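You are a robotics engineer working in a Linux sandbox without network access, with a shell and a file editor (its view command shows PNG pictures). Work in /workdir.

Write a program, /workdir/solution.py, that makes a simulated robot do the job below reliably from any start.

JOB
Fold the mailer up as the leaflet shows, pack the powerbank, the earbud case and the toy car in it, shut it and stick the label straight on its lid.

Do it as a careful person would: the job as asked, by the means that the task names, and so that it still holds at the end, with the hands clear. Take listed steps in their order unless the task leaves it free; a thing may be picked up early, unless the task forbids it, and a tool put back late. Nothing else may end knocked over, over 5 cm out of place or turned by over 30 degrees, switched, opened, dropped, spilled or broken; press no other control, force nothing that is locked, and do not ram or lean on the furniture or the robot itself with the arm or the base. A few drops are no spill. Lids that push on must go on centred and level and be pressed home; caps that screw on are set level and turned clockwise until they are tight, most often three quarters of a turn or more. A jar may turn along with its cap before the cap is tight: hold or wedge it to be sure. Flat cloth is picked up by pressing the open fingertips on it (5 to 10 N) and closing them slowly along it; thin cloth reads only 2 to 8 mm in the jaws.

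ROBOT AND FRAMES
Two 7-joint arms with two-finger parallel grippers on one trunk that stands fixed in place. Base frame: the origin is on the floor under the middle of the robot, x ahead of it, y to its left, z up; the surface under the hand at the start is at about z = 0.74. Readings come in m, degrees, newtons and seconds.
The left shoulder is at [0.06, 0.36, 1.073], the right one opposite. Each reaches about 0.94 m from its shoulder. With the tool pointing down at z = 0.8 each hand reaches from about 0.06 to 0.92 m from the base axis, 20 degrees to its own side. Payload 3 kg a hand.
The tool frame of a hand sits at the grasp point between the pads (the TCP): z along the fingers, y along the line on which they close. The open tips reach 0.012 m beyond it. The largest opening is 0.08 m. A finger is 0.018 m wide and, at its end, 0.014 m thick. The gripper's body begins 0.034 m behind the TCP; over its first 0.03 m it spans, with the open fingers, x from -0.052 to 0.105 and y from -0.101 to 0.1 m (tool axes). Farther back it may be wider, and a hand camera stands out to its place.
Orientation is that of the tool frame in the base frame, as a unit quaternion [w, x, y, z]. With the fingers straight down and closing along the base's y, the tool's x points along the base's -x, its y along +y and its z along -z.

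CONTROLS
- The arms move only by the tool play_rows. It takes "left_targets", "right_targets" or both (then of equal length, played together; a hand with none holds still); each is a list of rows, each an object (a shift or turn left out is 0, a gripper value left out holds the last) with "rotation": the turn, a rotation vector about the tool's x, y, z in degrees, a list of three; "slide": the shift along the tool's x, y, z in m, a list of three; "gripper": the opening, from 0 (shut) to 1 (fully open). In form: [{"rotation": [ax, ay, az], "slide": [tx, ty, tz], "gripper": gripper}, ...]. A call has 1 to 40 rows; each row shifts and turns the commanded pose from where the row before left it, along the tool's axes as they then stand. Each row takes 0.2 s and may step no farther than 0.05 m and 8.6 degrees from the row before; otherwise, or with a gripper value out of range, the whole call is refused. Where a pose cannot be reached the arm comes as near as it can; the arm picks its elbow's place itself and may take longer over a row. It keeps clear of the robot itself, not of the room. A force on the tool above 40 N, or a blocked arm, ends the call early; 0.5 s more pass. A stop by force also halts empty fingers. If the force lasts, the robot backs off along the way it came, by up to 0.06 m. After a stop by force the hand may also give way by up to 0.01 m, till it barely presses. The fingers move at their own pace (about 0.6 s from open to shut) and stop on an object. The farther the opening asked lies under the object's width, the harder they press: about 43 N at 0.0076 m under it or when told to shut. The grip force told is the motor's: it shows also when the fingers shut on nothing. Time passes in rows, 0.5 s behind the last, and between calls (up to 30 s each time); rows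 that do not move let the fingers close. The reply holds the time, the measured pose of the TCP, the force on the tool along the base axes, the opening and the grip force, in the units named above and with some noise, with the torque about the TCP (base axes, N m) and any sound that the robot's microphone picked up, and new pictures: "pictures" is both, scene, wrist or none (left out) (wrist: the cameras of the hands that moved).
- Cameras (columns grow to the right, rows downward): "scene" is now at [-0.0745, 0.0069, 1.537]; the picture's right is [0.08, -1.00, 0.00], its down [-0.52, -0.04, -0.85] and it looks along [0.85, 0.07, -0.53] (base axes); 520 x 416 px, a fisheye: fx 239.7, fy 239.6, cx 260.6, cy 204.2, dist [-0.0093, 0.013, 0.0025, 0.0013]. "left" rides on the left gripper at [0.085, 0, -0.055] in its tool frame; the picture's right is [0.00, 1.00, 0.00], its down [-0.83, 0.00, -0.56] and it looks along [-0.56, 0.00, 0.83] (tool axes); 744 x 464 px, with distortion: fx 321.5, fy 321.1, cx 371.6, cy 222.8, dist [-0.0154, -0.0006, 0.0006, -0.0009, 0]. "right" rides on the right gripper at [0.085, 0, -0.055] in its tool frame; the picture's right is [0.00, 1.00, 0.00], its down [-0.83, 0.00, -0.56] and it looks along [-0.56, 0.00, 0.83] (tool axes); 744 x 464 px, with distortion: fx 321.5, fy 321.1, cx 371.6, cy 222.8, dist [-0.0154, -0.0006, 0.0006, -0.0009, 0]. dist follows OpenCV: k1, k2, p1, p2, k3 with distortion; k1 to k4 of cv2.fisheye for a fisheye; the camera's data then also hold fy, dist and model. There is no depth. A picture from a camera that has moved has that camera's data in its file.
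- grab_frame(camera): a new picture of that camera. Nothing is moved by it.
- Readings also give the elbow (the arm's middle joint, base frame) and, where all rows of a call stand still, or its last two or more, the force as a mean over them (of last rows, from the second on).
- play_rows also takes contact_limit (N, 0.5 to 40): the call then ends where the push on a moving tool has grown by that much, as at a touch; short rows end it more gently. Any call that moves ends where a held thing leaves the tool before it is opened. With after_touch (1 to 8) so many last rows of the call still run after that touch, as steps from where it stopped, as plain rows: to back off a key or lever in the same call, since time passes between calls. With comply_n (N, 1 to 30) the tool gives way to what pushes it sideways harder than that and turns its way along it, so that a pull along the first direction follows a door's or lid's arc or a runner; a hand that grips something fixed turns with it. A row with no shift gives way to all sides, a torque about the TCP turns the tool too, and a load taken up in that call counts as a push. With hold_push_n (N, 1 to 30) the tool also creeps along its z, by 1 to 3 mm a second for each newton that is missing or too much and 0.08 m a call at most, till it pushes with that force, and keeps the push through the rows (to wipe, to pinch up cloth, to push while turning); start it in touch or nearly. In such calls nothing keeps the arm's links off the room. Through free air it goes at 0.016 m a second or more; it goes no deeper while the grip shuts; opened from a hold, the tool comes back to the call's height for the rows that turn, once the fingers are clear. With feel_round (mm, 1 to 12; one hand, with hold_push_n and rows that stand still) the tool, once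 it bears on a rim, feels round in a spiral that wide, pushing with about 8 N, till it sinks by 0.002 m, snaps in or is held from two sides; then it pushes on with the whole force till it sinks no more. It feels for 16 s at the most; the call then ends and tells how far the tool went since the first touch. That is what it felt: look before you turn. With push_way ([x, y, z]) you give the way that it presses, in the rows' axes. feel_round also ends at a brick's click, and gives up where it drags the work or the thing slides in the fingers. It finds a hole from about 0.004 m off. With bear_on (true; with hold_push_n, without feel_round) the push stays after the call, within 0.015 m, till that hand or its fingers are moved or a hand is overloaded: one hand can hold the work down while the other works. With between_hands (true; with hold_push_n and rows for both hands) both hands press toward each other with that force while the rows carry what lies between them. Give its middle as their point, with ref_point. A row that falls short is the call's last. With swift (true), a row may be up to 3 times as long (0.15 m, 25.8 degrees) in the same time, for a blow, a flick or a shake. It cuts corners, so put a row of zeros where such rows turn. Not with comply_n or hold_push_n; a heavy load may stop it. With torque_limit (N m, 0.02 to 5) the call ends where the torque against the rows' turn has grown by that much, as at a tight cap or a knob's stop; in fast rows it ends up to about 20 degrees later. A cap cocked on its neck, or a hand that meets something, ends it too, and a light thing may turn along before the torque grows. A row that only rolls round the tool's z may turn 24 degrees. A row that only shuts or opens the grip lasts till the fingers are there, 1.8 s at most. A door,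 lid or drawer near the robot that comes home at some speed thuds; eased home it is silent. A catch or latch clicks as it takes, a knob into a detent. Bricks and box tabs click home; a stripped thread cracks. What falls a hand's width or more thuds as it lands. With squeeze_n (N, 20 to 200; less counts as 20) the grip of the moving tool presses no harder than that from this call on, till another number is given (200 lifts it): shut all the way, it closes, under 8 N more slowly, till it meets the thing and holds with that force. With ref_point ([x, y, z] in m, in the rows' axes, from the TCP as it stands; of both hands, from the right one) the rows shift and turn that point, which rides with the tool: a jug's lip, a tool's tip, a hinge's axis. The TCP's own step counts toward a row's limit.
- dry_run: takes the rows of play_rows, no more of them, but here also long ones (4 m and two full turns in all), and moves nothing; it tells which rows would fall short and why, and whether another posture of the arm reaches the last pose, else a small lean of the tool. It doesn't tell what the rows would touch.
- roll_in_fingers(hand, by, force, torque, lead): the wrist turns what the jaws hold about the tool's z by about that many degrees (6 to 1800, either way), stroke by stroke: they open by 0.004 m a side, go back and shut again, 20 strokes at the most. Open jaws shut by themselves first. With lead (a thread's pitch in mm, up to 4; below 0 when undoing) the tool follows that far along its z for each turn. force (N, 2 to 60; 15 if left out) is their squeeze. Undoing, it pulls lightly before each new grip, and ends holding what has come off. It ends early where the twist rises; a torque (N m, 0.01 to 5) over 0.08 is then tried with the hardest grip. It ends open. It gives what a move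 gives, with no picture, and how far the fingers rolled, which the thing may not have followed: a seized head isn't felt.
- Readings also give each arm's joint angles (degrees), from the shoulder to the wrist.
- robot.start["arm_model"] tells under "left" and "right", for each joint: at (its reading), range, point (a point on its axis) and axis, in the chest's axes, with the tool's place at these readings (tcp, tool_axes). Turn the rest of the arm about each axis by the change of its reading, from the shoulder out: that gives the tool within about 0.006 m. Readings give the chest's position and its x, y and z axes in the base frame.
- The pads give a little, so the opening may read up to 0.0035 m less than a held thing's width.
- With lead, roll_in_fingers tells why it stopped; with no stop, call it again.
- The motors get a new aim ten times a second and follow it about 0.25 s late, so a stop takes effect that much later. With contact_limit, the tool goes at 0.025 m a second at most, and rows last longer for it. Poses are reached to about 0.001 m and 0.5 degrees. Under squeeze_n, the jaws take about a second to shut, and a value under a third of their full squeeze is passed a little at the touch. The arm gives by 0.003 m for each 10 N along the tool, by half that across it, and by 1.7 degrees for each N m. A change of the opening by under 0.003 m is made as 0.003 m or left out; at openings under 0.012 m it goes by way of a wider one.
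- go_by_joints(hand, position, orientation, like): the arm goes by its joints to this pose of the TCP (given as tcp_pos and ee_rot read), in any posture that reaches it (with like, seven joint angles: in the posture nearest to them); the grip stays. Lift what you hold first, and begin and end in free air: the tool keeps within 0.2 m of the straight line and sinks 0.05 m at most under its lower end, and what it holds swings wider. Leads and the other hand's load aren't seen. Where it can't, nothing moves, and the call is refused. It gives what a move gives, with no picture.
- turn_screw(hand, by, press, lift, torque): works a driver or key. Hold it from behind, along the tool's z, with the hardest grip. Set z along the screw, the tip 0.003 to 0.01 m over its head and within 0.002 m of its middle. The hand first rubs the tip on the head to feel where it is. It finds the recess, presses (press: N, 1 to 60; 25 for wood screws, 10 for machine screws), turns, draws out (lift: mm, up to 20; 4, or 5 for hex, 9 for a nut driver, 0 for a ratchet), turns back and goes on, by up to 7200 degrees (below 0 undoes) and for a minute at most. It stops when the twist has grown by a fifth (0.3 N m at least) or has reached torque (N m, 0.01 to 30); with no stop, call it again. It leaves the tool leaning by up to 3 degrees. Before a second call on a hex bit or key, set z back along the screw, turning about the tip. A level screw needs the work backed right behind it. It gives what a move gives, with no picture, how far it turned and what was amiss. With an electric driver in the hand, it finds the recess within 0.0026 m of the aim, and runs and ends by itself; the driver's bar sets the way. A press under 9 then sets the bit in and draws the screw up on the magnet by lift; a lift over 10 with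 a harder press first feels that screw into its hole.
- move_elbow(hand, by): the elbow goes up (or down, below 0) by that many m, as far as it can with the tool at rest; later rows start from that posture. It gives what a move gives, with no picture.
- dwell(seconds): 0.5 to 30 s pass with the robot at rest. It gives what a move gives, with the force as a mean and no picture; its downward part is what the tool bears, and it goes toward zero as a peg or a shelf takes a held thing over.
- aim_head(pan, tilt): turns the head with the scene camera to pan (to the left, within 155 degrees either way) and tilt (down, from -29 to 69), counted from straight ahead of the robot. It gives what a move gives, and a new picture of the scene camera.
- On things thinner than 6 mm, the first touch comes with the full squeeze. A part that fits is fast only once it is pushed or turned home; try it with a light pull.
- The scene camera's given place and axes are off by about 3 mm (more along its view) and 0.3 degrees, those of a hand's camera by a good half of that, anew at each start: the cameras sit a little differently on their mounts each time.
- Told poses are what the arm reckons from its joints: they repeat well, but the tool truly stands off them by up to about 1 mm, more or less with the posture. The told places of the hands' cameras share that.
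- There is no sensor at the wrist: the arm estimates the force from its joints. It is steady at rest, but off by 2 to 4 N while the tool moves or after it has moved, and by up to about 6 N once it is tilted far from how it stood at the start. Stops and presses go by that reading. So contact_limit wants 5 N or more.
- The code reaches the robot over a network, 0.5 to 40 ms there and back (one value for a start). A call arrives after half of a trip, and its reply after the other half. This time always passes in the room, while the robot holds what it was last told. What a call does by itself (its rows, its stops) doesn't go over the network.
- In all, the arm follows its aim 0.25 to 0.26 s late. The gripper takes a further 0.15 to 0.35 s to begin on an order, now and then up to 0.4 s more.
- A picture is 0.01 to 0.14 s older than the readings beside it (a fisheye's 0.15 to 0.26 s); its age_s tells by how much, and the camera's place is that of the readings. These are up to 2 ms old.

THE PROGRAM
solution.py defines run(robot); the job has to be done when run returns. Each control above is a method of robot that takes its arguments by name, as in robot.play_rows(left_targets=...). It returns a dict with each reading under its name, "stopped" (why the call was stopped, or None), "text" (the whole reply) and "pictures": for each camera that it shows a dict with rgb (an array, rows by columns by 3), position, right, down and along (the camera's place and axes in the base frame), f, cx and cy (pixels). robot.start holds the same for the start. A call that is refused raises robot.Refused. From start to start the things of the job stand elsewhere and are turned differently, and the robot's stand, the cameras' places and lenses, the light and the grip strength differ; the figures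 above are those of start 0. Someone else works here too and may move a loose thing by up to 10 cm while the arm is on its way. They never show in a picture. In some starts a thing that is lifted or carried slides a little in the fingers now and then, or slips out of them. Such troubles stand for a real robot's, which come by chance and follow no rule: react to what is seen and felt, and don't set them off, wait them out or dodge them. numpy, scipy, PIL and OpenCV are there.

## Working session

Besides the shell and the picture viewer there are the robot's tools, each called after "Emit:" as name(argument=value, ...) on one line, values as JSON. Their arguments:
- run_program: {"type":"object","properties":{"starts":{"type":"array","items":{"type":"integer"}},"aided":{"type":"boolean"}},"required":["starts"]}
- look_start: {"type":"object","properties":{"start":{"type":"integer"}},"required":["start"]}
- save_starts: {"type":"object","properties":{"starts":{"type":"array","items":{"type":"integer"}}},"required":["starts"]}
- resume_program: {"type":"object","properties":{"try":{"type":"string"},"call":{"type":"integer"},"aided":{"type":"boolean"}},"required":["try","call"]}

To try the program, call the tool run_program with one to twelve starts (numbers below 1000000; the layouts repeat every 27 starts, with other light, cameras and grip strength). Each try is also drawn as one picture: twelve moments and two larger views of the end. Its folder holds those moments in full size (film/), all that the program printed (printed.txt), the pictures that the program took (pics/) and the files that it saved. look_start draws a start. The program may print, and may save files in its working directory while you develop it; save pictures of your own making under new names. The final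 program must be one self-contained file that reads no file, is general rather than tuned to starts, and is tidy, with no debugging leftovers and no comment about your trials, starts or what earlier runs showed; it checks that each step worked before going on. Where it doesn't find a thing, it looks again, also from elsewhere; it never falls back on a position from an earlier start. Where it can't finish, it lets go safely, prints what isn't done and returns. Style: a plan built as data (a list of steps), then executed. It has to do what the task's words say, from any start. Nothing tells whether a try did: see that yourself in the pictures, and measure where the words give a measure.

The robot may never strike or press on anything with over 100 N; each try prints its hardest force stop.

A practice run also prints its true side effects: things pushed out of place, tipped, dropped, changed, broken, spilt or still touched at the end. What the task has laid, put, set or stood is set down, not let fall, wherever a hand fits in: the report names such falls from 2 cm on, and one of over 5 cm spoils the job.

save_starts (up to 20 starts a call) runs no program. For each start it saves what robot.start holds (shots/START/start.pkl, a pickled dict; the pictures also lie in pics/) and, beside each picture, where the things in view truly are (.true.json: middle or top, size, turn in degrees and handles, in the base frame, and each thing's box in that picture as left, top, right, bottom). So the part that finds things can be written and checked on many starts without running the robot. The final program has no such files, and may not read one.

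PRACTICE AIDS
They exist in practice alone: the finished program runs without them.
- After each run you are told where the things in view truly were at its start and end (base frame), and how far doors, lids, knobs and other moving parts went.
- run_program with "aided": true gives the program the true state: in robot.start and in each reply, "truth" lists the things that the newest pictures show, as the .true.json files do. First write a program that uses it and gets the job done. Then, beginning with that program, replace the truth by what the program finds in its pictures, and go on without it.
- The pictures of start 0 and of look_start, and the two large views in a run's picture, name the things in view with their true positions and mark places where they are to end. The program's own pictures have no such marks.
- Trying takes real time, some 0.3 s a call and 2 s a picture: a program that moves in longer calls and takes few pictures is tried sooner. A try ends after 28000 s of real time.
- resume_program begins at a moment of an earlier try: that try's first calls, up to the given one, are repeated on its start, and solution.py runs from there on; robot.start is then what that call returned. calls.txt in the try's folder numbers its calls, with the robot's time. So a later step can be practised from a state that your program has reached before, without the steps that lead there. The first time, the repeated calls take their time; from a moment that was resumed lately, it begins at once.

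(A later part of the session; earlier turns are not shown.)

```bash
cd /workdir && ls && cat dev/base.py && cat dev/mk
```

```text
dev
last
pics
runs
sheet
shots
solution.py
start0
v
import numpy as np
import cv2
np.set_printoptions(suppress=True, linewidth=200)
import pickle, re
from scipy.spatial.transform import Rotation as Rot

def log(*a):
    with open('log.txt', 'a') as f: print(*a, file=f)

def unit(v):
    v = np.asarray(v, float)
    return v / np.linalg.norm(v)

def quat_to_mat(q):
    return Rot.from_quat([q[1], q[2], q[3], q[0]]).as_matrix()

def mat_to_quat(R):
    x, y, z, w = Rot.from_matrix(R).as_quat()
    return [float(w), float(x), float(y), float(z)]

def rot(axis, deg):
    return Rot.from_rotvec(unit(axis) * np.radians(deg)).as_matrix()

def sind(a): return np.sin(np.radians(a))
def cosd(a): return np.cos(np.radians(a))
X, Y, Z = np.eye(3)
DOWN = np.diag([-1.0, 1.0, -1.0])
L, R_ = 'left', 'right'

def extra(r):
    skip = ('stops so far', 'clock', 'left_tcp', 'left_ee', 'left_ft', 'left_w', 'left_g', 'left_j', 'left_el', 'left joints', 'right_tcp', 'right_ee', 'right_ft', 'right_w', 'right_g', 'right_j', 'right_el', 'right joints', 'chest', 'head pan', 'left_mean', 'right_mean', 'left_still', 'right_still')
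    return [l[:260] for l in r['text'].split('\n') if not l.startswith(skip)]

HIDE = ('BE', 'FE', 'IW', 'OW', 'WT')
class Abort(Exception): pass
class Bot:
    soft = False
    def __init__(s, robot):
        s.r = robot
        s.last = robot.start
        if 'left_tcp_pos' not in s.last: s.last = robot.dwell(seconds=0.5)
        s.cmd = {h: s.pose(h) for h in ('left', 'right')}
        s.F = None
    def pose(s, h):
        return np.array(s.last[h + '_tcp_pos'], float), quat_to_mat(s.last[h + '_ee_rot'])
    def rows(s, start, poses, grip=None):
        out = []
        p, R = start
        for pz in poses:
            q, S = pz[:2]
            row = {'slide': (R.T @ (q - p)).tolist(), 'rotation': Rot.from_matrix(R.T @ S).as_rotvec(degrees=True).tolist()}
            if grip is not None: row['gripper'] = grip
            if len(pz) > 2 and pz[2] is not None: row['gripper'] = float(np.clip(pz[2], 0, 1))
            out.append(row)
            p, R = q, S
        return out
    def line(s, a, b, step=0.04, turn=8):
        rv = Rot.from_matrix(a[1].T @ b[1]).as_rotvec()
        n = max(1, int(np.ceil(max(np.linalg.norm(b[0] - a[0]) / step, np.degrees(np.linalg.norm(rv)) / turn))))
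        return [(a[0] + (b[0] - a[0]) * k / n, a[1] @ Rot.from_rotvec(rv * k / n).as_matrix()) + tuple(b[2:]) for k in range(1, n + 1)]
    def play(s, paths, grip=None, **kw):
        n = len(next(iter(paths.values())))
        for i in range(0, n, 40):
            args = {h + '_targets': s.rows(s.cmd[h], P[i:i + 40], grip) for h, P in paths.items()}
            s.last = s.r.play_rows(**args, **kw)
            e = extra(s.last)
            if e: log('  !', [l for l in e if 'as much as was asked' not in l] or 'touch')
            if 'left the tool' in (s.last['stopped'] or ''):
                k = i + int(re.search(r'row (\d+)', s.last['stopped']).group(1)) - 1
                s.cmd = {h: s.pose(h) for h in s.cmd}
                return s.play({h: P[k:] for h, P in paths.items()}, grip, **kw)
            if any('out of reach' in l or 'passed its limit' in l for l in e) and not s.soft: s.st('ABORT'); raise Abort
            bad = s.last['stopped'] or any('short' in l or 'reach' in l for l in e) or 'hold_push_n' in kw
            for h, P in paths.items():
                s.cmd[h] = s.pose(h) if bad else P[i:i + 40][-1][:2]
            if s.last['stopped']: s.cmd = {h: s.pose(h) for h in s.cmd}
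            if bad and 'hold_push_n' not in kw: break
        return s.last
    def move(s, h, p, R=None, grip=None, step=0.04, turn=8, **kw):
        a = s.cmd[h]
        b = (np.array(p, float), a[1] if R is None else R)
        return s.play({h: s.line(a, b, step, turn)}, grip, **kw)
    def path(s, h, poses, grip=None, step=0.04, turn=8, **kw):
        a = s.cmd[h]; full = []
        for b in poses:
            b = (np.array(b[0], float),) + tuple(b[1:])
            full += s.line(a, b, step, turn); a = b
        return s.play({h: full}, grip, **kw)
    def grip(s, h, g, **kw):
        return s.play({h: [s.cmd[h]]}, g, **kw)
    def joints(s, h, p, R, like=None):
        s.last = s.r.go_by_joints(hand=h, position=[float(x) for x in p], orientation=mat_to_quat(R), **({'like': like} if like else {}))
        e = extra(s.last)
        if e: log('  !', e)
        s.cmd[h] = (np.array(p), R)
    def press(s, h, n=12, **kw):
        s.play({h: [s.cmd[h]] * 4}, hold_push_n=n, bear_on=True, **kw)
    def st(s, tag=''):
        f = lambda v, k='%.1f': ' '.join(k % x for x in v)
        log(tag, 't%.0f' % s.last['clock'], *['%s[%s] f[%s] w%.0f' % (h[0].upper(), f(s.F.loc(s.last[h + '_tcp_pos'])), f(s.F.R.T @ s.last[h + '_ft_force'], '%.0f'), s.last[h + '_width'] * 1000) for h in (L, R_)], *['J' + h[0] + '[' + f(s.last[h + '_joint angles'], '%.0f') + ']' for h in (L, R_) if len(s.last[h + '_joint angles'])])
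    def truth(s, cam='scene', tag=''):
        T = {}
        for c in cam.split():
            T.update({t['name']: t for t in s.r.grab_frame(camera=c)['truth']})
        ab = lambda n: ''.join(w[0] for w in n.split()[1:]).upper()
        log('     >', tag, ' '.join('%s=%.0f' % (ab(n), t['now']) for n, t in sorted(T.items()) if abs(t.get('now', 0)) > 0.9 and ab(n)[1:] not in HIDE), [T['mailer'][k] for k in ('centre', 'yaw', 'tilt')] if 'mailer' in T else '')
        return T

class Fr:
    def __init__(s, c, yaw, z=0.74):
        s.o = np.array([c[0], c[1], z]); s.R = rot(Z, yaw)
    def p(s, u, v, w): return s.o + s.R @ np.array([u, v, w]) / 1000
    def loc(s, p): return (s.R.T @ (np.array(p) - s.o) * 1000).round(1)
    def tool(s, z, x):
        z = unit(z); x = np.array(x, float); x = unit(x - z * (x @ z))
        return s.R @ np.stack([x, np.cross(z, x), z], 1)

HAND = {1: R_, -1: L}
def grip_pose(F, tip, yaw=0, lean=0, pitch=0, at=(0, 0, 12), gap=None, side=1):
    """tool point `at` (mm) placed at mailer point tip; for the right hand, mirrored by side=-1.
    yaw 0: camera toward front (y along -u), 90: camera outward; lean: top outward; pitch: top toward lid"""
    R = rot(X, -pitch) @ rot(Y, lean * side) @ rot(Z, yaw * side) @ np.array([[0, -1, 0], [-1, 0, 0], [0, 0, -1.]])
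    p = np.array([tip[0] * side, tip[1], tip[2]]) - R @ np.array([at[0], at[1] * side, at[2]])
    return (F.p(*p), F.R @ R, None if gap is None else gap / 80)

def frame(t):
    F = Fr(t['centre'], t['yaw']); return Fr(F.p(0, -59 * (1 - cosd(t['tilt'])), 0), t['yaw'])
#!/bin/bash
# dev/mk "step;step"  -> solution.py for an aided real run
cd /workdir; cat dev/base.py dev/fold.py > solution.py
cat >> solution.py <<X

def run(robot):
    b = Bot(robot)
    for n in """$1""".split(';'):
        log('==', n, b.last['clock'])
        T = b.truth('scene left right'); b.F = frame(T['mailer']) if 'mailer' in T else b.F or Fr((.467,.018),-88)
        try: eval(n if '(' in n else n + '(b)')
        except Abort: log(b.last['left_joint angles'], b.last['right_joint angles']); return
X
```

```bash
cd /workdir && cat dev/fold.py
```

```text
def hold(b, s, u, v, yaw=90, lean=0, pitch=0, gap=80, n=26, w=2.8, above=100):
    G = lambda w: grip_pose(b.F, (u, v, w), yaw, lean, pitch, (9 if lean else -9 if pitch else 0, 0, 12), gap, s)
    h = HAND[s]
    b.path(h, [G(w + above), G(w + 20)]); b.path(h, [G(w + 4)], step=0.008)
    b.path(h, [G(w - n * 0.32)], step=0.0012); b.st('hold')

def rise(b, s, dz=110):
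    h = HAND[s]; b.move(h, b.cmd[h][0] + [0, 0, dz / 1000], step=0.02)

def park(b, *sides, yaw=45):
    for s in sides:
        h = HAND[s]; p, R = b.cmd[h]; w = max(b.F.loc(p)[2], 150)
        b.path(h, [(b.F.p(*b.F.loc(p)[:2], w), R), grip_pose(b.F, (270, -20, w), yaw, side=s)])

def touch(b, h, G, w0=4, w1=-3):
    b.path(h, [G(w0)], step=0.01)
    b.path(h, [G(w1)], step=0.001, contact_limit=6)
    dw = (b.pose(h)[0][2] - G(0)[0][2]) * 1000; b.st('touch %.1f' % dw)
    return dw

def front1(b):
    park(b, 1, -1)
    hold(b, -1, 74, 84, lean=14)
    G = lambda v, w: grip_pose(b.F, (-25, v, w), -8, 0, 0, (-9, 47, 12), 80)
    b.path(R_, [G(-130, 100), G(-130, -6)])
    b.path(R_, [G(-120, -6)] + [G(-59 - 61 * cosd(a), 63 * sind(a) - 6 - max(0, a - 40) * .1) for a in range(3, 70, 3)], step=0.004); b.st(); b.truth()
    b.path(R_, [G(-59 - 63 * cosd(a), 63 * sind(a) - 12) for a in range(60, 20, -10)] + [G(-128, 12)], step=0.01); b.truth()

def front2(b, peak=143):
    rise(b, -1, 25)
    hold(b, -1, 50, 200, above=20, lean=8)
    G = lambda v, w: grip_pose(b.F, (-25, v, w), -8, 0, 0, (-9, 47, 12), 80)
    arc = lambda a, r=54: G(-59 - r * cosd(a) - 1.4 * sind(a), 1.4 + r * sind(a) - 1.4 * cosd(a))
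    b.path(R_, [G(-59 - 62 * cosd(a), 63 * sind(a) - 8) for a in range(22, 91, 5)] + [arc(a, 55 - (a - 90) * .1) for a in [*range(95, 126, 5), *range(127, peak + 1, 2)]], step=0.006); b.st(); b.truth()
    b.path(R_, [arc(a, 52) for a in range(peak, 50, -10)], step=0.01); b.truth()
    park(b, 1); rise(b, -1, 60)

def about(F, pose, point, axis, deg):
    S = F.R @ rot(axis, deg) @ F.R.T; o = F.p(*point)
    return (o + S @ (pose[0] - o), S @ pose[1]) + tuple(pose[2:])

def on_front(b, s, u, a, h, gap, lean=0, yaw=90):
    return grip_pose(b.F, (u, -59 - h * cosd(a), 1.4 + h * sind(a)), yaw, lean, a - 90, (0, 0, 0), gap, s)

def back0(b, a=71, swing=64):
    hold(b, -1, 86, 159, n=18)
    P = lambda h, gap: on_front(b, 1, 85, a, h, gap, 6)
    b.path(R_, [P(130, 40), P(85, 40)]); b.path(R_, [P(52, 40)], step=.01); b.grip(R_, 0); b.st('pinch')
    S = lambda f: about(b.F, P(52, 0), (0, 59, 1.4), X, -f)
    b.path(R_, [S(f) for f in range(2, swing + 1, 2)]); b.st(); b.truth()
    b.path(R_, [S(f) for f in range(swing - 3, -1, -3)]); b.st(); b.truth()
    h = b.cmd[L]; b.path(L, [about(b.F, h, (0, 59, 1.4), X, f) for f in range(1, 24, 2)], step=.005); rise(b, -1, 80); b.truth()
    b.path(R_, [S(f) for f in range(2, 19, 2)]);
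    b.grip(R_, .5); b.path(R_, [about(b.F, P(100, 40), (0, 59, 1.4), X, -18)]); b.truth()

def hook(b, th, bend=10, off=0, out=0, r=137):
    n = th + bend
    d = 11.7 * max(cosd(n), 0) + 15.3 * max(-cosd(n), 0) + 14 * abs(sind(n)) + 1.4 + off
    return grip_pose(b.F, (87 + out, 59 + 63 * cosd(th) + r * cosd(n) + d * sind(n), 1.4 + 63 * sind(th) + r * sind(n) - d * cosd(n)), -90, 50, 0, (0, 0, -3), 0, -1)

def back1(b, rest=19):
    b.path(L, [grip_pose(b.F, (200, 150, 190), 0, 0, side=-1), grip_pose(b.F, (180, 230, 170), -90, 40, gap=0, side=-1)])
    G = lambda w: grip_pose(b.F, (40, -24, w), 0, 0, 0, gap=80)
    b.path(R_, [G(150)]); b.path(R_, [G(10)], step=.008)
    hold(b, 1, 40, -32, 0, n=18, above=20)
    b.path(L, [hook(b, rest, 0, 12, 40), hook(b, rest, 0, 12)], step=.015); b.st(); b.truth()
    b.path(L, [hook(b, a) for a in range(rest - 8, 92, 3)], step=.012); b.st(); b.truth()
    b.path(L, [hook(b, a) for a in range(87, 25, -5)], step=.02); b.st(); b.truth()

def back2(b, peak=137):
    rise(b, 1, 80); hold(b, 1, 215, 0, gap=74, n=22, above=80)
    b.path(L, [hook(b, a) for a in range(30, 121, 3)], step=.012); b.st(); b.truth()
    b.path(L, [hook(b, a) for a in range(123, peak + 1, 2)], step=.012); b.st(); b.truth('scene right')
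    b.path(L, [hook(b, a) for a in range(peak - 4, 48, -5)], step=.02); b.st(); b.truth('scene right')

def back3(b):
    b.path(L, [hook(b, 48, out=90)]); b.path(L, [grip_pose(b.F, (260, 60, 180), 0, 0, side=-1)]); rise(b, 1, 100)

def ramp(x, x0, x1, y0=0., y1=1.): return float(np.interp(x, [x0, x1], [y0, y1]))

def ear_point(t, a, e, s=43, h=17):
    """t=-1 front, +1 back: point of the ear's outer face and the way that it is pushed"""
    up, inw = np.array([0, t * cosd(a), sind(a)]), np.array([0, -t * sind(a), cosd(a)])
    n = -sind(e) * X + cosd(e) * inw
    return np.array([100, 59 * t, 1.4]) + h * up + s * (cosd(e) * X + sind(e) * inw) - 1.4 * n, n

def push(b, side, point, way, yaw, lean, pitch, gap, finger=0):
    """pose whose foremost fingertip corner along `way` lies at `point`"""
    R = grip_pose(Fr((0, 0), 0), (0, 0, 0), yaw, lean, pitch)[1]; d = np.clip(R.T @ way * 4, -1, 1)
    mid, half = (finger * (gap / 2 + 7), 7) if finger else (0, 14)
    return grip_pose(b.F, point, yaw, lean, pitch, (9 * d[0], mid + half * d[1], 12), gap, side)

def ears(b, s, end=176, aw=(70, 64)):
    h = HAND[s]
    hold(b, -s, 200, 0, gap=74, n=22, lean=8)
    def G(e, up=0, out=0, load=1):
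        p, n = ear_point(1, aw[1] + load * 7 * cosd(e), e, ramp(e, 0, 60, 48, 43))
        return push(b, s, p + Z * up + X * out, n, ramp(e, 35, 125, 90, 0), ramp(e, 30, 100, 25, 6), ramp(e, 0, 90, 20, 0), 44, -1)
    b.path(h, [G(0, 90, 40), G(-20, 5, 40)]); b.path(h, [G(-20, 0, 4)], step=.015)
    b.path(h, [G(e) for e in range(-10, 91, 5)], step=.008)
    b.path(h, [G(e) for e in range(96, end + 1, 5)], step=.008); b.st(); b.truth('scene ' + h)
    H = lambda e, up=0: push(b, s, ear_point(1, aw[1], e)[0] + Z * up, ear_point(1, aw[1], e)[1], 0, 6, 0, 44, -1)
    b.path(h, [H(e) for e in range(end - 10, 70, -10)] + [H(70, 90)], step=.015); b.truth('scene ' + h)
    def G(e, up=0, load=1):
        p, n = ear_point(-1, aw[0] + load * 9 * cosd(e), e)
        return push(b, s, p + Z * up, n, 0, 20, ramp(e, 30, 90, -10, 0), 0)
    b.path(h, [G(-40, 90), G(-40, 55)]); b.path(h, [G(-40), G(-20)], step=.015)
    b.path(h, [G(e) for e in range(-15, 91, 5)], step=.008)
    b.path(h, [G(e) for e in range(96, end + 1, 5)], step=.008); b.st(); b.truth('scene ' + h)
    b.path(h, [G(e, load=0) for e in range(end - 10, 60, -10)] + [G(65, 90)], step=.015); b.truth()
    park(b, s); rise(b, -s); b.truth()

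def shift(b, x, y, a=71, s=1):
    h = HAND[s]
    P = lambda h, gap: on_front(b, s, 30, a, h, gap)
    b.path(h, [P(130, 40), P(85, 40)]); b.path(h, [P(54, 40)], step=.01); b.grip(h, 0)
    b.F = Fr((x, y), -90); b.path(h, [P(54.5, 0)], step=.01); b.grip(h, .5); b.path(h, [P(110, 40)]); park(b, s); b.truth()

def side_point(al, rho, r):
    d = lambda a: np.array([cosd(a), 0, sind(a)])
    n = d(al + rho + 90)
    return np.array([103, 0, 1.4]) + 63 * d(al) + 7 * d(al + rho / 2) + r * d(al + rho) - 1.4 * n, n

def side_hook(b, s, al, rho=0, out=0, v=-38):
    return grip_pose(b.F, side_point(al, rho, 61)[0] + out * X + v * Y, -90, 45, 0, (9, 47, -5), 80, s)

def side_push(b, s, al, rho, r=45):
    p, n = side_point(al, rho, r)
    return push(b, s, p + Y * ramp(al, 45, 80, -38, 0), n, ramp(al, 45, 88, -90, 0), ramp(al, 45, 90, 45, 14) - ramp(rho, 12, 80, 0, 14), 0, 80, 1)

def side1(b, s, a=66, tilt=16):
    h, o = HAND[s], HAND[-s]
    P = lambda a, h, gap: on_front(b, -s, 24, a, h, gap)
    H = lambda *a: side_hook(b, s, *a)
    b.path(h, [grip_pose(b.F, (270, -30, 130), 0, 10, side=s), H(45, 0, 70), H(14, 0, 28)])
    b.path(o, [P(a, 130, 30), P(a, 85, 30)]); b.path(o, [P(a, 52, 30)], step=.01); b.grip(o, 0)
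    T = lambda f: about(b.F, P(a + (tilt - f) * 0 + 14, 52, 0), (0, 59, 0), X, -f)
    b.path(o, [P(x, 52, 0) for x in range(a, a + 14, 3)] + [T(f) for f in range(0, tilt + 1, 2)]); b.st(); b.truth()
    b.path(h, [H(14)], step=.01)
    b.path(o, [T(f) for f in np.arange(tilt, -.6, -1.5)]); b.st(); b.truth()
    b.path(h, [H(x, ramp(x, 13, 30, 0, 12)) for x in range(14, 36, 3)] + [side_push(b, s, x, 12) for x in range(39, 88, 3)], step=.008); b.st(); b.truth('scene ' + h)
    b.path(h, [side_push(b, s, x, ramp(x, 40, 87, 0, 12)) for x in range(84, 30, -4)] + [H(28, 0, 40)], step=.012); b.st(); b.truth()
    b.path(o, [P(x, 52, 0) for x in range(a + 14, a - 1, -3)]); b.grip(o, 30 / 80); b.path(o, [P(a, 85, 30), P(a, 130, 30)]); b.truth()

def wedge(b, s, u, v, w, gap):
    return about(b.F, grip_pose(b.F, (u, v, w), -90, 77, 0, (-9, 0, 4), gap, s), (u * s, v, w), Z, -13 * s)

def draw(b, s, a=68, r=66.3, gap=0):
    h, o = HAND[s], HAND[-s]
    P = lambda a, h, gap: on_front(b, -s, 30, a, h, gap)
    park(b, -s)
    D = lambda t, up=0: wedge(b, s, 102, 59 + r * cosd(t) - 14 - gap / 2, 1.4 + r * sind(t) + up, gap)
    end = np.degrees(np.arccos((gap / 2 - 45) / r))
    b.path(h, [grip_pose(b.F, (200, -20, 130), 0, 10, side=s), wedge(b, s, 170, 0, 90, gap)]); b.st()
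    b.path(o, [P(a, 130, 30), P(a, 85, 30)]); b.path(o, [P(a, 52, 30)], step=.01); b.grip(o, 0)
    b.path(o, [P(x, 51.5, 0) for x in np.linspace(a, 92, 8)]); b.st(); b.truth()
    b.path(h, [D(96, 8)], step=.01); b.st()
    b.path(h, [D(t, ramp(t, end - 8, end, 0, 1)) for t in np.linspace(96, end, 30)], step=.002); b.st(); b.truth()
    b.grip(o, 30 / 80); b.path(o, [P(90, 85, 30), P(70, 130, 30)]); b.st(); b.truth()
    seat = (b.pose(h)[0][2] - D(end)[0][2]) * 1000
    H = lambda *a: side_hook(b, -s, *a)
    b.path(o, [grip_pose(b.F, (270, -30, 130), 0, 10, side=-s), H(45, 0, 70), H(16, 0, 28), H(16)]); b.truth()
    b.path(h, [D(end, seat + 3.2)], step=.001); b.st(); b.truth()
    b.path(h, [D(end, seat - 3)], step=.001); b.st(); b.truth()
    b.path(o, [H(x) for x in range(16, 36, 3)] + [side_push(b, -s, x, ramp(x, 40, 87, 0, 12)) for x in range(39, 91, 3)], step=.008); b.st(); b.truth()

def side2(b, s, tilt=15):
    h, o = HAND[s], HAND[-s]
    b.path(h, [side_push(b, s, 91, x, ramp(x, 12, 80, 45, 53) - ramp(x, 80, 90, 0, 2)) for x in range(15, 91, 5)], step=.008); b.st(); b.truth('scene ' + h)
    def Q(rho, down=0):
        top = np.interp(rho, [90, 135, 155, 178], [70, 100, 100, 60]); d = lambda a: np.array([-sind(a), 0, cosd(a)])
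        p = np.array([103, 0, 64.4]) + 7 * d(top) + ramp(rho, 90, 150, 46, 38) * d(rho) + 1.4 * d(rho - 90)
        lean = np.interp(rho, [100, 150, 160, 180], [0, tilt, tilt, 0])
        gap = min(80, (ramp(rho, 100, 135, 130, 105) - p[0] + 17.5 * sind(lean)) / cosd(lean) + max(0, 20 * sind(lean) - 2))
        return grip_pose(b.F, p - down * Z, 0, -lean, at=(0, gap / 2, 12), gap=gap, side=s)
    for lo in (90, 135, 150, 165):
        b.path(h, [Q(k) for k in range(lo + 3, max(lo + 16, 136), 3)]); b.st(lo + 15); b.truth('scene ' + h)
    b.grip(h, 0); b.st(); b.truth('scene ' + h)
    for k in range(6):
        r = b.move(h, b.cmd[h][0] - [0, 0, .002], step=.001); b.st()
        if 'click' in r['text']: break
    b.truth('scene ' + h); b.grip(h, .5); rise(b, s); b.truth('scene ' + h)

def unwedge(b, s):
    b.path(HAND[s], [wedge(b, s, 105, 0, 62, 0), wedge(b, s, 170, 0, 90, 0), grip_pose(b.F, (270, -30, 130), 0, 10, side=s)]); b.truth()

def second(b, s, a=86, tilt=16):
    h, o = HAND[s], HAND[-s]
    P = lambda a, h, gap: on_front(b, -s, 72, a, h + 1, gap, 30, 90)
    H = lambda *a: side_hook(b, s, *a)
    b.path(h, [grip_pose(b.F, (270, -30, 130), 0, 10, side=s), H(45, 0, 70), H(14, 0, 28)])
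    b.path(o, [P(a, 130, 30), P(a, 85, 30)]); b.path(o, [P(a, 52, 30)], step=.01); b.grip(o, 0)
    T = lambda f: about(b.F, P(a, 52, 0), (0, 59, 0), X, -f)
    b.path(o, [T(f) for f in range(0, tilt + 1, 2)]); b.st(); b.truth()
    b.path(h, [H(14)], step=.01)
    b.path(o, [T(f) for f in np.arange(tilt, -.6, -1.5)]); b.st(); b.truth()
    b.path(h, [H(x, ramp(x, 13, 30, 0, 12)) for x in range(14, 36, 3)] + [side_push(b, s, x, 12) for x in range(39, 91, 3)], step=.008); b.st(); b.truth('scene ' + h)
    side2(b, s)
    b.grip(o, 30 / 80); b.path(o, [P(a, 85, 30), P(a, 130, 30)]); park(b, 1, -1); b.truth()

def pack(b):
    b.joints(L, [.5, .35, 1.0], DOWN, [0, -15, 0, 130, 0, 65, 0]); b.st()
    T = b.truth('scene left')
    for n, u, depth in (('powerbank', 4, 12), ('earbud case', -42, 14), ('toy car', 46, 15)):
        t = T[n]; c = np.array(t['centre']); top = t['foot_top_z'][1]; wd = t['size'][1] * 1000
        R = rot(Z, (t['yaw'] + 90) % 180 - 90) @ DOWN; z = top - depth / 1000 + .012
        b.path(L, [([c[0], c[1], 1.02], R), ([c[0], c[1], z + .05], R)], (wd + 24) / 80); b.truth('left')
        b.move(L, [c[0], c[1], z], step=.01); b.grip(L, 0); b.st(n); b.move(L, [c[0], c[1], 1.02], step=.04); b.st(); b.truth('left')
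        G = lambda w: grip_pose(b.F, (u, 1, w))
        b.path(L, [G(270), G(100)]); b.path(L, [G(40)], step=.02); b.path(L, [G(25.5 if depth > 12 else 23.5)], step=.004); b.st(); b.grip(L, (wd + 5) / 80); b.st(); b.path(L, [G(270)], step=.03)
        log(b.truth('left').get(n))
    park(b, -1)

def on_lid(b, pose, phi, psi=None, down=0):
    if psi is not None: pose = about(b.F, pose, (0, 60, 178.9), X, psi)
    return about(b.F, (pose[0] - Z * down / 1000,) + pose[1:], (0, 60, 64.4), X, phi)

def grab_side(b, s):
    P = lambda w, gap: grip_pose(b.F, (100, -38 - (w - 44) * .15, w), 0, 0, -12, gap=gap, side=s); o = HAND[s]
    b.path(o, [grip_pose(b.F, (230, -60, 150), gap=34, side=s), P(110, 34), P(75, 34)]); b.path(o, [P(44, 34)], step=.01); b.grip(o, 0)

def drop_side(b, s):
    P = lambda w, gap: grip_pose(b.F, (100, -38 - (w - 44) * .15, w), 0, 0, -12, gap=gap, side=s); o = HAND[s]
    b.grip(o, 34 / 80); b.path(o, [P(100, 34), grip_pose(b.F, (230, -60, 150), gap=34, side=s)])

def flap1(b, s=1, peak=92):
    h = HAND[s]
    S = lambda psi, gap, out=0: on_lid(b, grip_pose(b.F, (78 + out, 60, 178.9 + 42 + out * .3), -90, 84, 0, (0, 0, 0), gap, s), ramp(psi, 0, 15, 0, 9), psi, ramp(psi, 0, 10, 0, 1.2))
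    b.path(h, [grip_pose(b.F, (250, 0, 220), 0, 20, side=s), S(0, 50, 50)]); b.path(h, [S(0, 50)], step=.02); b.grip(h, 0); b.st()
    b.path(h, [S(x, 0) for x in range(4, peak + 1, 4)]); b.st(); b.truth('scene')
    b.path(h, [S(x, 0) for x in range(peak, 44, -5)]); b.grip(h, .3); b.path(h, [S(45, 24, 50)]); b.truth('scene')

def curl(b, s, hinge, e0, a, yaw, lean, r, back=0, gap=None):
    d = lambda a: cosd(a) * e0 - sind(a) * Y
    edge = ramp(a, 85, 95, 14, 0)
    p = np.array(hinge) + (r + edge) * d(a) + 1.4 * d(a - 90)
    if gap is None: gap = np.clip(hinge[1] - p[1] + ramp(a, 90, 115, 18, 3), 0, 80) if a > 90 else r + 18
    R = grip_pose(Fr((0, 0), 0), (0, 0, 0), yaw, lean)[1]
    return grip_pose(b.F, p + back * e0, yaw, lean, 0, at=(-9 * np.sign(R[:, 0] @ e0), -np.sign(R[1, 1]) * (gap / 2 + edge), 12), gap=gap, side=s)

def W(b, s, a, back=0, give=0): return curl(b, s, (92, 59.5 - give, 64.4 + 78), X, a, -90, 75, 36, back)

def wing(b, s, peak=104):
    h = HAND[s]; Q = lambda a, back=0: W(b, s, a, back, ramp(a, 0, 20, 0, 10) - ramp(a, 50, 95, 0, 10))
    b.path(h, [grip_pose(b.F, (240, 90, 200), -45, 30, side=s), Q(-20, 50), Q(-20)])
    b.path(h, [Q(x) for x in np.linspace(-10, peak, 24)]); b.st(); b.truth('scene')
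    b.path(h, [W(b, s, x) for x in range(peak - 8, 25, -8)] + [W(b, s, 25, 50)]); b.truth('scene')

def both(b, f, xs, **kw): return b.play({HAND[s]: [f(s, x) for x in xs] for s in (1, -1)}, **kw)

def lower(b, peak=50, om=98):
    def V(s, a, phi=0, tau=18, back=0, gap=52):
        d = lambda a: cosd(a) * X - sind(a) * Y
        p = np.array([92, 59.5, 64.4 + 80]) + 36 * d(a) + 1.4 * d(a - 90); o = p * [s, 1, 1]
        return on_lid(b, about(b.F, about(b.F, grip_pose(b.F, p, -90, 90, 0, (0, -gap / 2, 12 + back), gap, s), o, Z, tau * s), o, X, 53), phi)
    for s in (1, -1): b.path(HAND[s], [grip_pose(b.F, (240, 40, 190), -15, 30, side=s), V(s, 30, back=50, gap=62)])
    both(b, lambda s, x: V(s, 30, back=x, gap=62), (30, 10, 0))
    both(b, lambda s, x: V(s, x, gap=62), np.linspace(34, om, 16)); both(b, V, [om]); b.st(); b.truth('scene')
    both(b, lambda s, x: V(s, om, x), np.linspace(2, peak, 22)); b.st(); b.truth('scene')
    both(b, lambda s, x: V(s, om - x, peak), (3, 6, 9, 12, 16, 20)); b.st(); b.truth('scene')
    both(b, lambda s, x: V(s, om - 20, peak, back=x, gap=75), (0, 3, 6, 10, 20, 40, 60, 80)); b.truth('scene left')
    park(b, 1, -1)

def shut(b, s=1, psi=111, u=-15):
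    h = HAND[s]; d = lambda a: np.array([0, -sind(a), cosd(a)]); o = np.array([u, 59, 64.4])
    K = lambda v, back=0: about(b.F, grip_pose(b.F, (64, v, 56), -90, 76, 0, (9, -14, 12 + back), 0, -s), (-64 * s, v, 0), Z, -20 * s)
    b.path(HAND[-s], [grip_pose(b.F, (240, 60, 150), -45, 30, gap=0, side=-s), K(80, 60), K(70)]); b.path(HAND[-s], [K(61.5)], step=.003)
    A = lambda phi: o + 80 * d(phi) + 1.4 * d(phi - 90)
    T = lambda phi, pitch=0, gap=80, up=0: grip_pose(b.F, A(phi) + up * Z, 90, 0, pitch, (0, -gap / 2, 12), gap, s)
    def V(phi, psi, up=0):
        e = o + 114.5 * d(phi) + 33 * d(phi + psi) + 1.4 * d(phi + psi - 90) - A(phi)
        return T(phi, np.degrees(np.arctan2(e[2], -e[1])), np.linalg.norm(e), up)
    b.path(h, [V(35, 50, 70), V(35, 50, 10)]); b.path(h, [V(x, 50) for x in range(35, 51, 3)], step=.005); b.st(); b.truth('scene')
    b.path(h, [V(50, x) for x in np.linspace(52, psi, 22)]); b.st(); b.truth('scene')
    for i in range(2):
        r = b.path(h, [V(x, ramp(x, 64, 70, psi, psi - 3)) for x in range(51 + 10 * i, 61 + 10 * i)]); b.st(); b.truth('scene')
    b.path(h, [V(70 + 6 * t, psi - 3 - 40 * t) for t in np.linspace(0.1, 1, 10)]); b.st(); b.truth('scene')
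    b.path(HAND[-s], [K(70), K(80, 80)])
    for x in (80, 88, 91, 92, 93):
        r = b.path(h, [T(x, 0, 60)], step=.0015); b.st(); b.truth('scene')
    b.path(h, [T(x, 0, 60) for x in range(90, 70, -2)]); rise(b, s); b.truth('scene')
    park(b, 1, -1); b.truth('scene left right'); log(b.truth('scene').values())

def cam_pose(eye, at, up):
    """tool pose whose hand camera sits at eye and looks at `at`; up = world direction of tool +x (roughly)"""
    a = unit(np.array(at) - eye); x = unit(np.array(up) - a * (a @ up)); C = np.stack([x, np.cross(a, x), a], 1)
    R = C @ rot(Y, 34)
    return np.array(eye) - R @ [.085, 0, -.055], R

def see_feeder(b):
    t = b.truth('scene right')['label']; F = Fr(t['centre'], t['yaw'])
    b.path(L, [([.45, .5, 1.0], DOWN)])
    b.joints(R_, [.5, -.3, 1.02], DOWN, [0, -15, 0, 130, 0, 65, 0])
    for eye, at, up in (((0, 0, 230), (0, 0, 75), -Y), ((0, -190, 200), (0, -20, 60), Z), ((-200, -30, 170), (0, -30, 70), Z)):
        p, R = cam_pose(F.p(*eye), F.p(*at), F.R @ (up if up[2] == 0 else np.array([0, -1, 0]) if eye[0] else -Y))
        log(F.loc(p)); b.joints(R_, p, R); b.st(); b.truth('right')

def pick_label(b, p=45):
    t = b.truth('scene right')['label']; F = Fr(t['centre'], t['yaw'])
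    G = lambda v, w, gap: grip_pose(F, (0, v, w), 90, 0, p - 90, gap=gap)
    b.joints(L, [.5, .3, 1.02], DOWN, [0, -15, 0, 130, 0, 65, 0])
    b.joints(L, *cam_pose(F.p(-330, 0, 230), F.p(0, -20, 110), F.R @ -X))
    b.path(R_, [G(-60, 140, 30)]); b.st(); b.path(R_, [G(-55, 78, 30)], step=.02); b.path(R_, [G(-28, 78, 30)], step=.005); b.st(); look = lambda: log(b.truth('left').get('label')); look()
    b.grip(R_, 0); b.st(); look()
    for v, w in ((-27, 90), (-22, 110), (-10, 140), (0, 190)):
        b.path(R_, [G(v, w, 0)], step=.003); b.st(); look()
    b.truth('right scene')

def lay_label(b, p=45, free=70.6):
    F = b.F = Fr((.467, .018), -88)
    G = lambda v, w, gap=0, p=p: grip_pose(F, (0, v, w), 90, 0, p - 90, (0, gap / 2, 12), gap=gap)
    look = lambda: log(b.truth('left').get('label'))
    b.path(L, [cam_pose(F.p(-300, 0, 190), F.p(0, 0, 80), F.R @ -X)])
    def A(c):
        d = free - 2.3 * ((48 - c) / 38) ** 2
        return G(44 - d * cosd(c), 64.5 + d * sind(c))
    b.path(R_, [G(-1, 190), G(-1, 130)], step=.02); b.st(); look()
    for c in (48, 30, 9):
        b.path(R_, [A(x) for x in np.linspace(c + 15, c, 6) if x < 51], step=.003); b.st(); look()
    b.path(R_, [G(-23.3, 76, g) for g in (8, 14, 20, 20, 20)]); b.st(); look()
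    for v, w in ((-30, 79), (-40, 80), (-60, 82), (-70, 110)):
        b.path(R_, [G(v, w, 20)], step=.002); b.st(); look()

def dragtest(b):
    b.joints(L, [.45, .42, 1.02], DOWN, [0, -15, 0, 130, 0, 65, 0])
    for (u, v, yaw, turn) in ((0, 0, 0, 24), (135, 0, 90, -24), (0, 90, 0, 24), (0, 180, 0, -24)):
        F = b.F = frame(b.truth('scene')['mailer'])
        hold(b, 1, u, v, yaw, n=14, above=60); g = b.cmd[R_]
        b.path(R_, [about(F, g, (0, 35, 0), Z, x) for x in np.linspace(0, turn, 9)]); b.st(); b.path(R_, [(b.cmd[R_][0] + Z * .008, b.cmd[R_][1])], step=.003); rise(b, 1, 50)
        log('want', about(F, (F.o, F.R), (0, 35, 0), Z, turn)[0].round(3), np.degrees(np.arctan2(F.R[1, 0], F.R[0, 0])) + turn)
    b.truth('scene')
```

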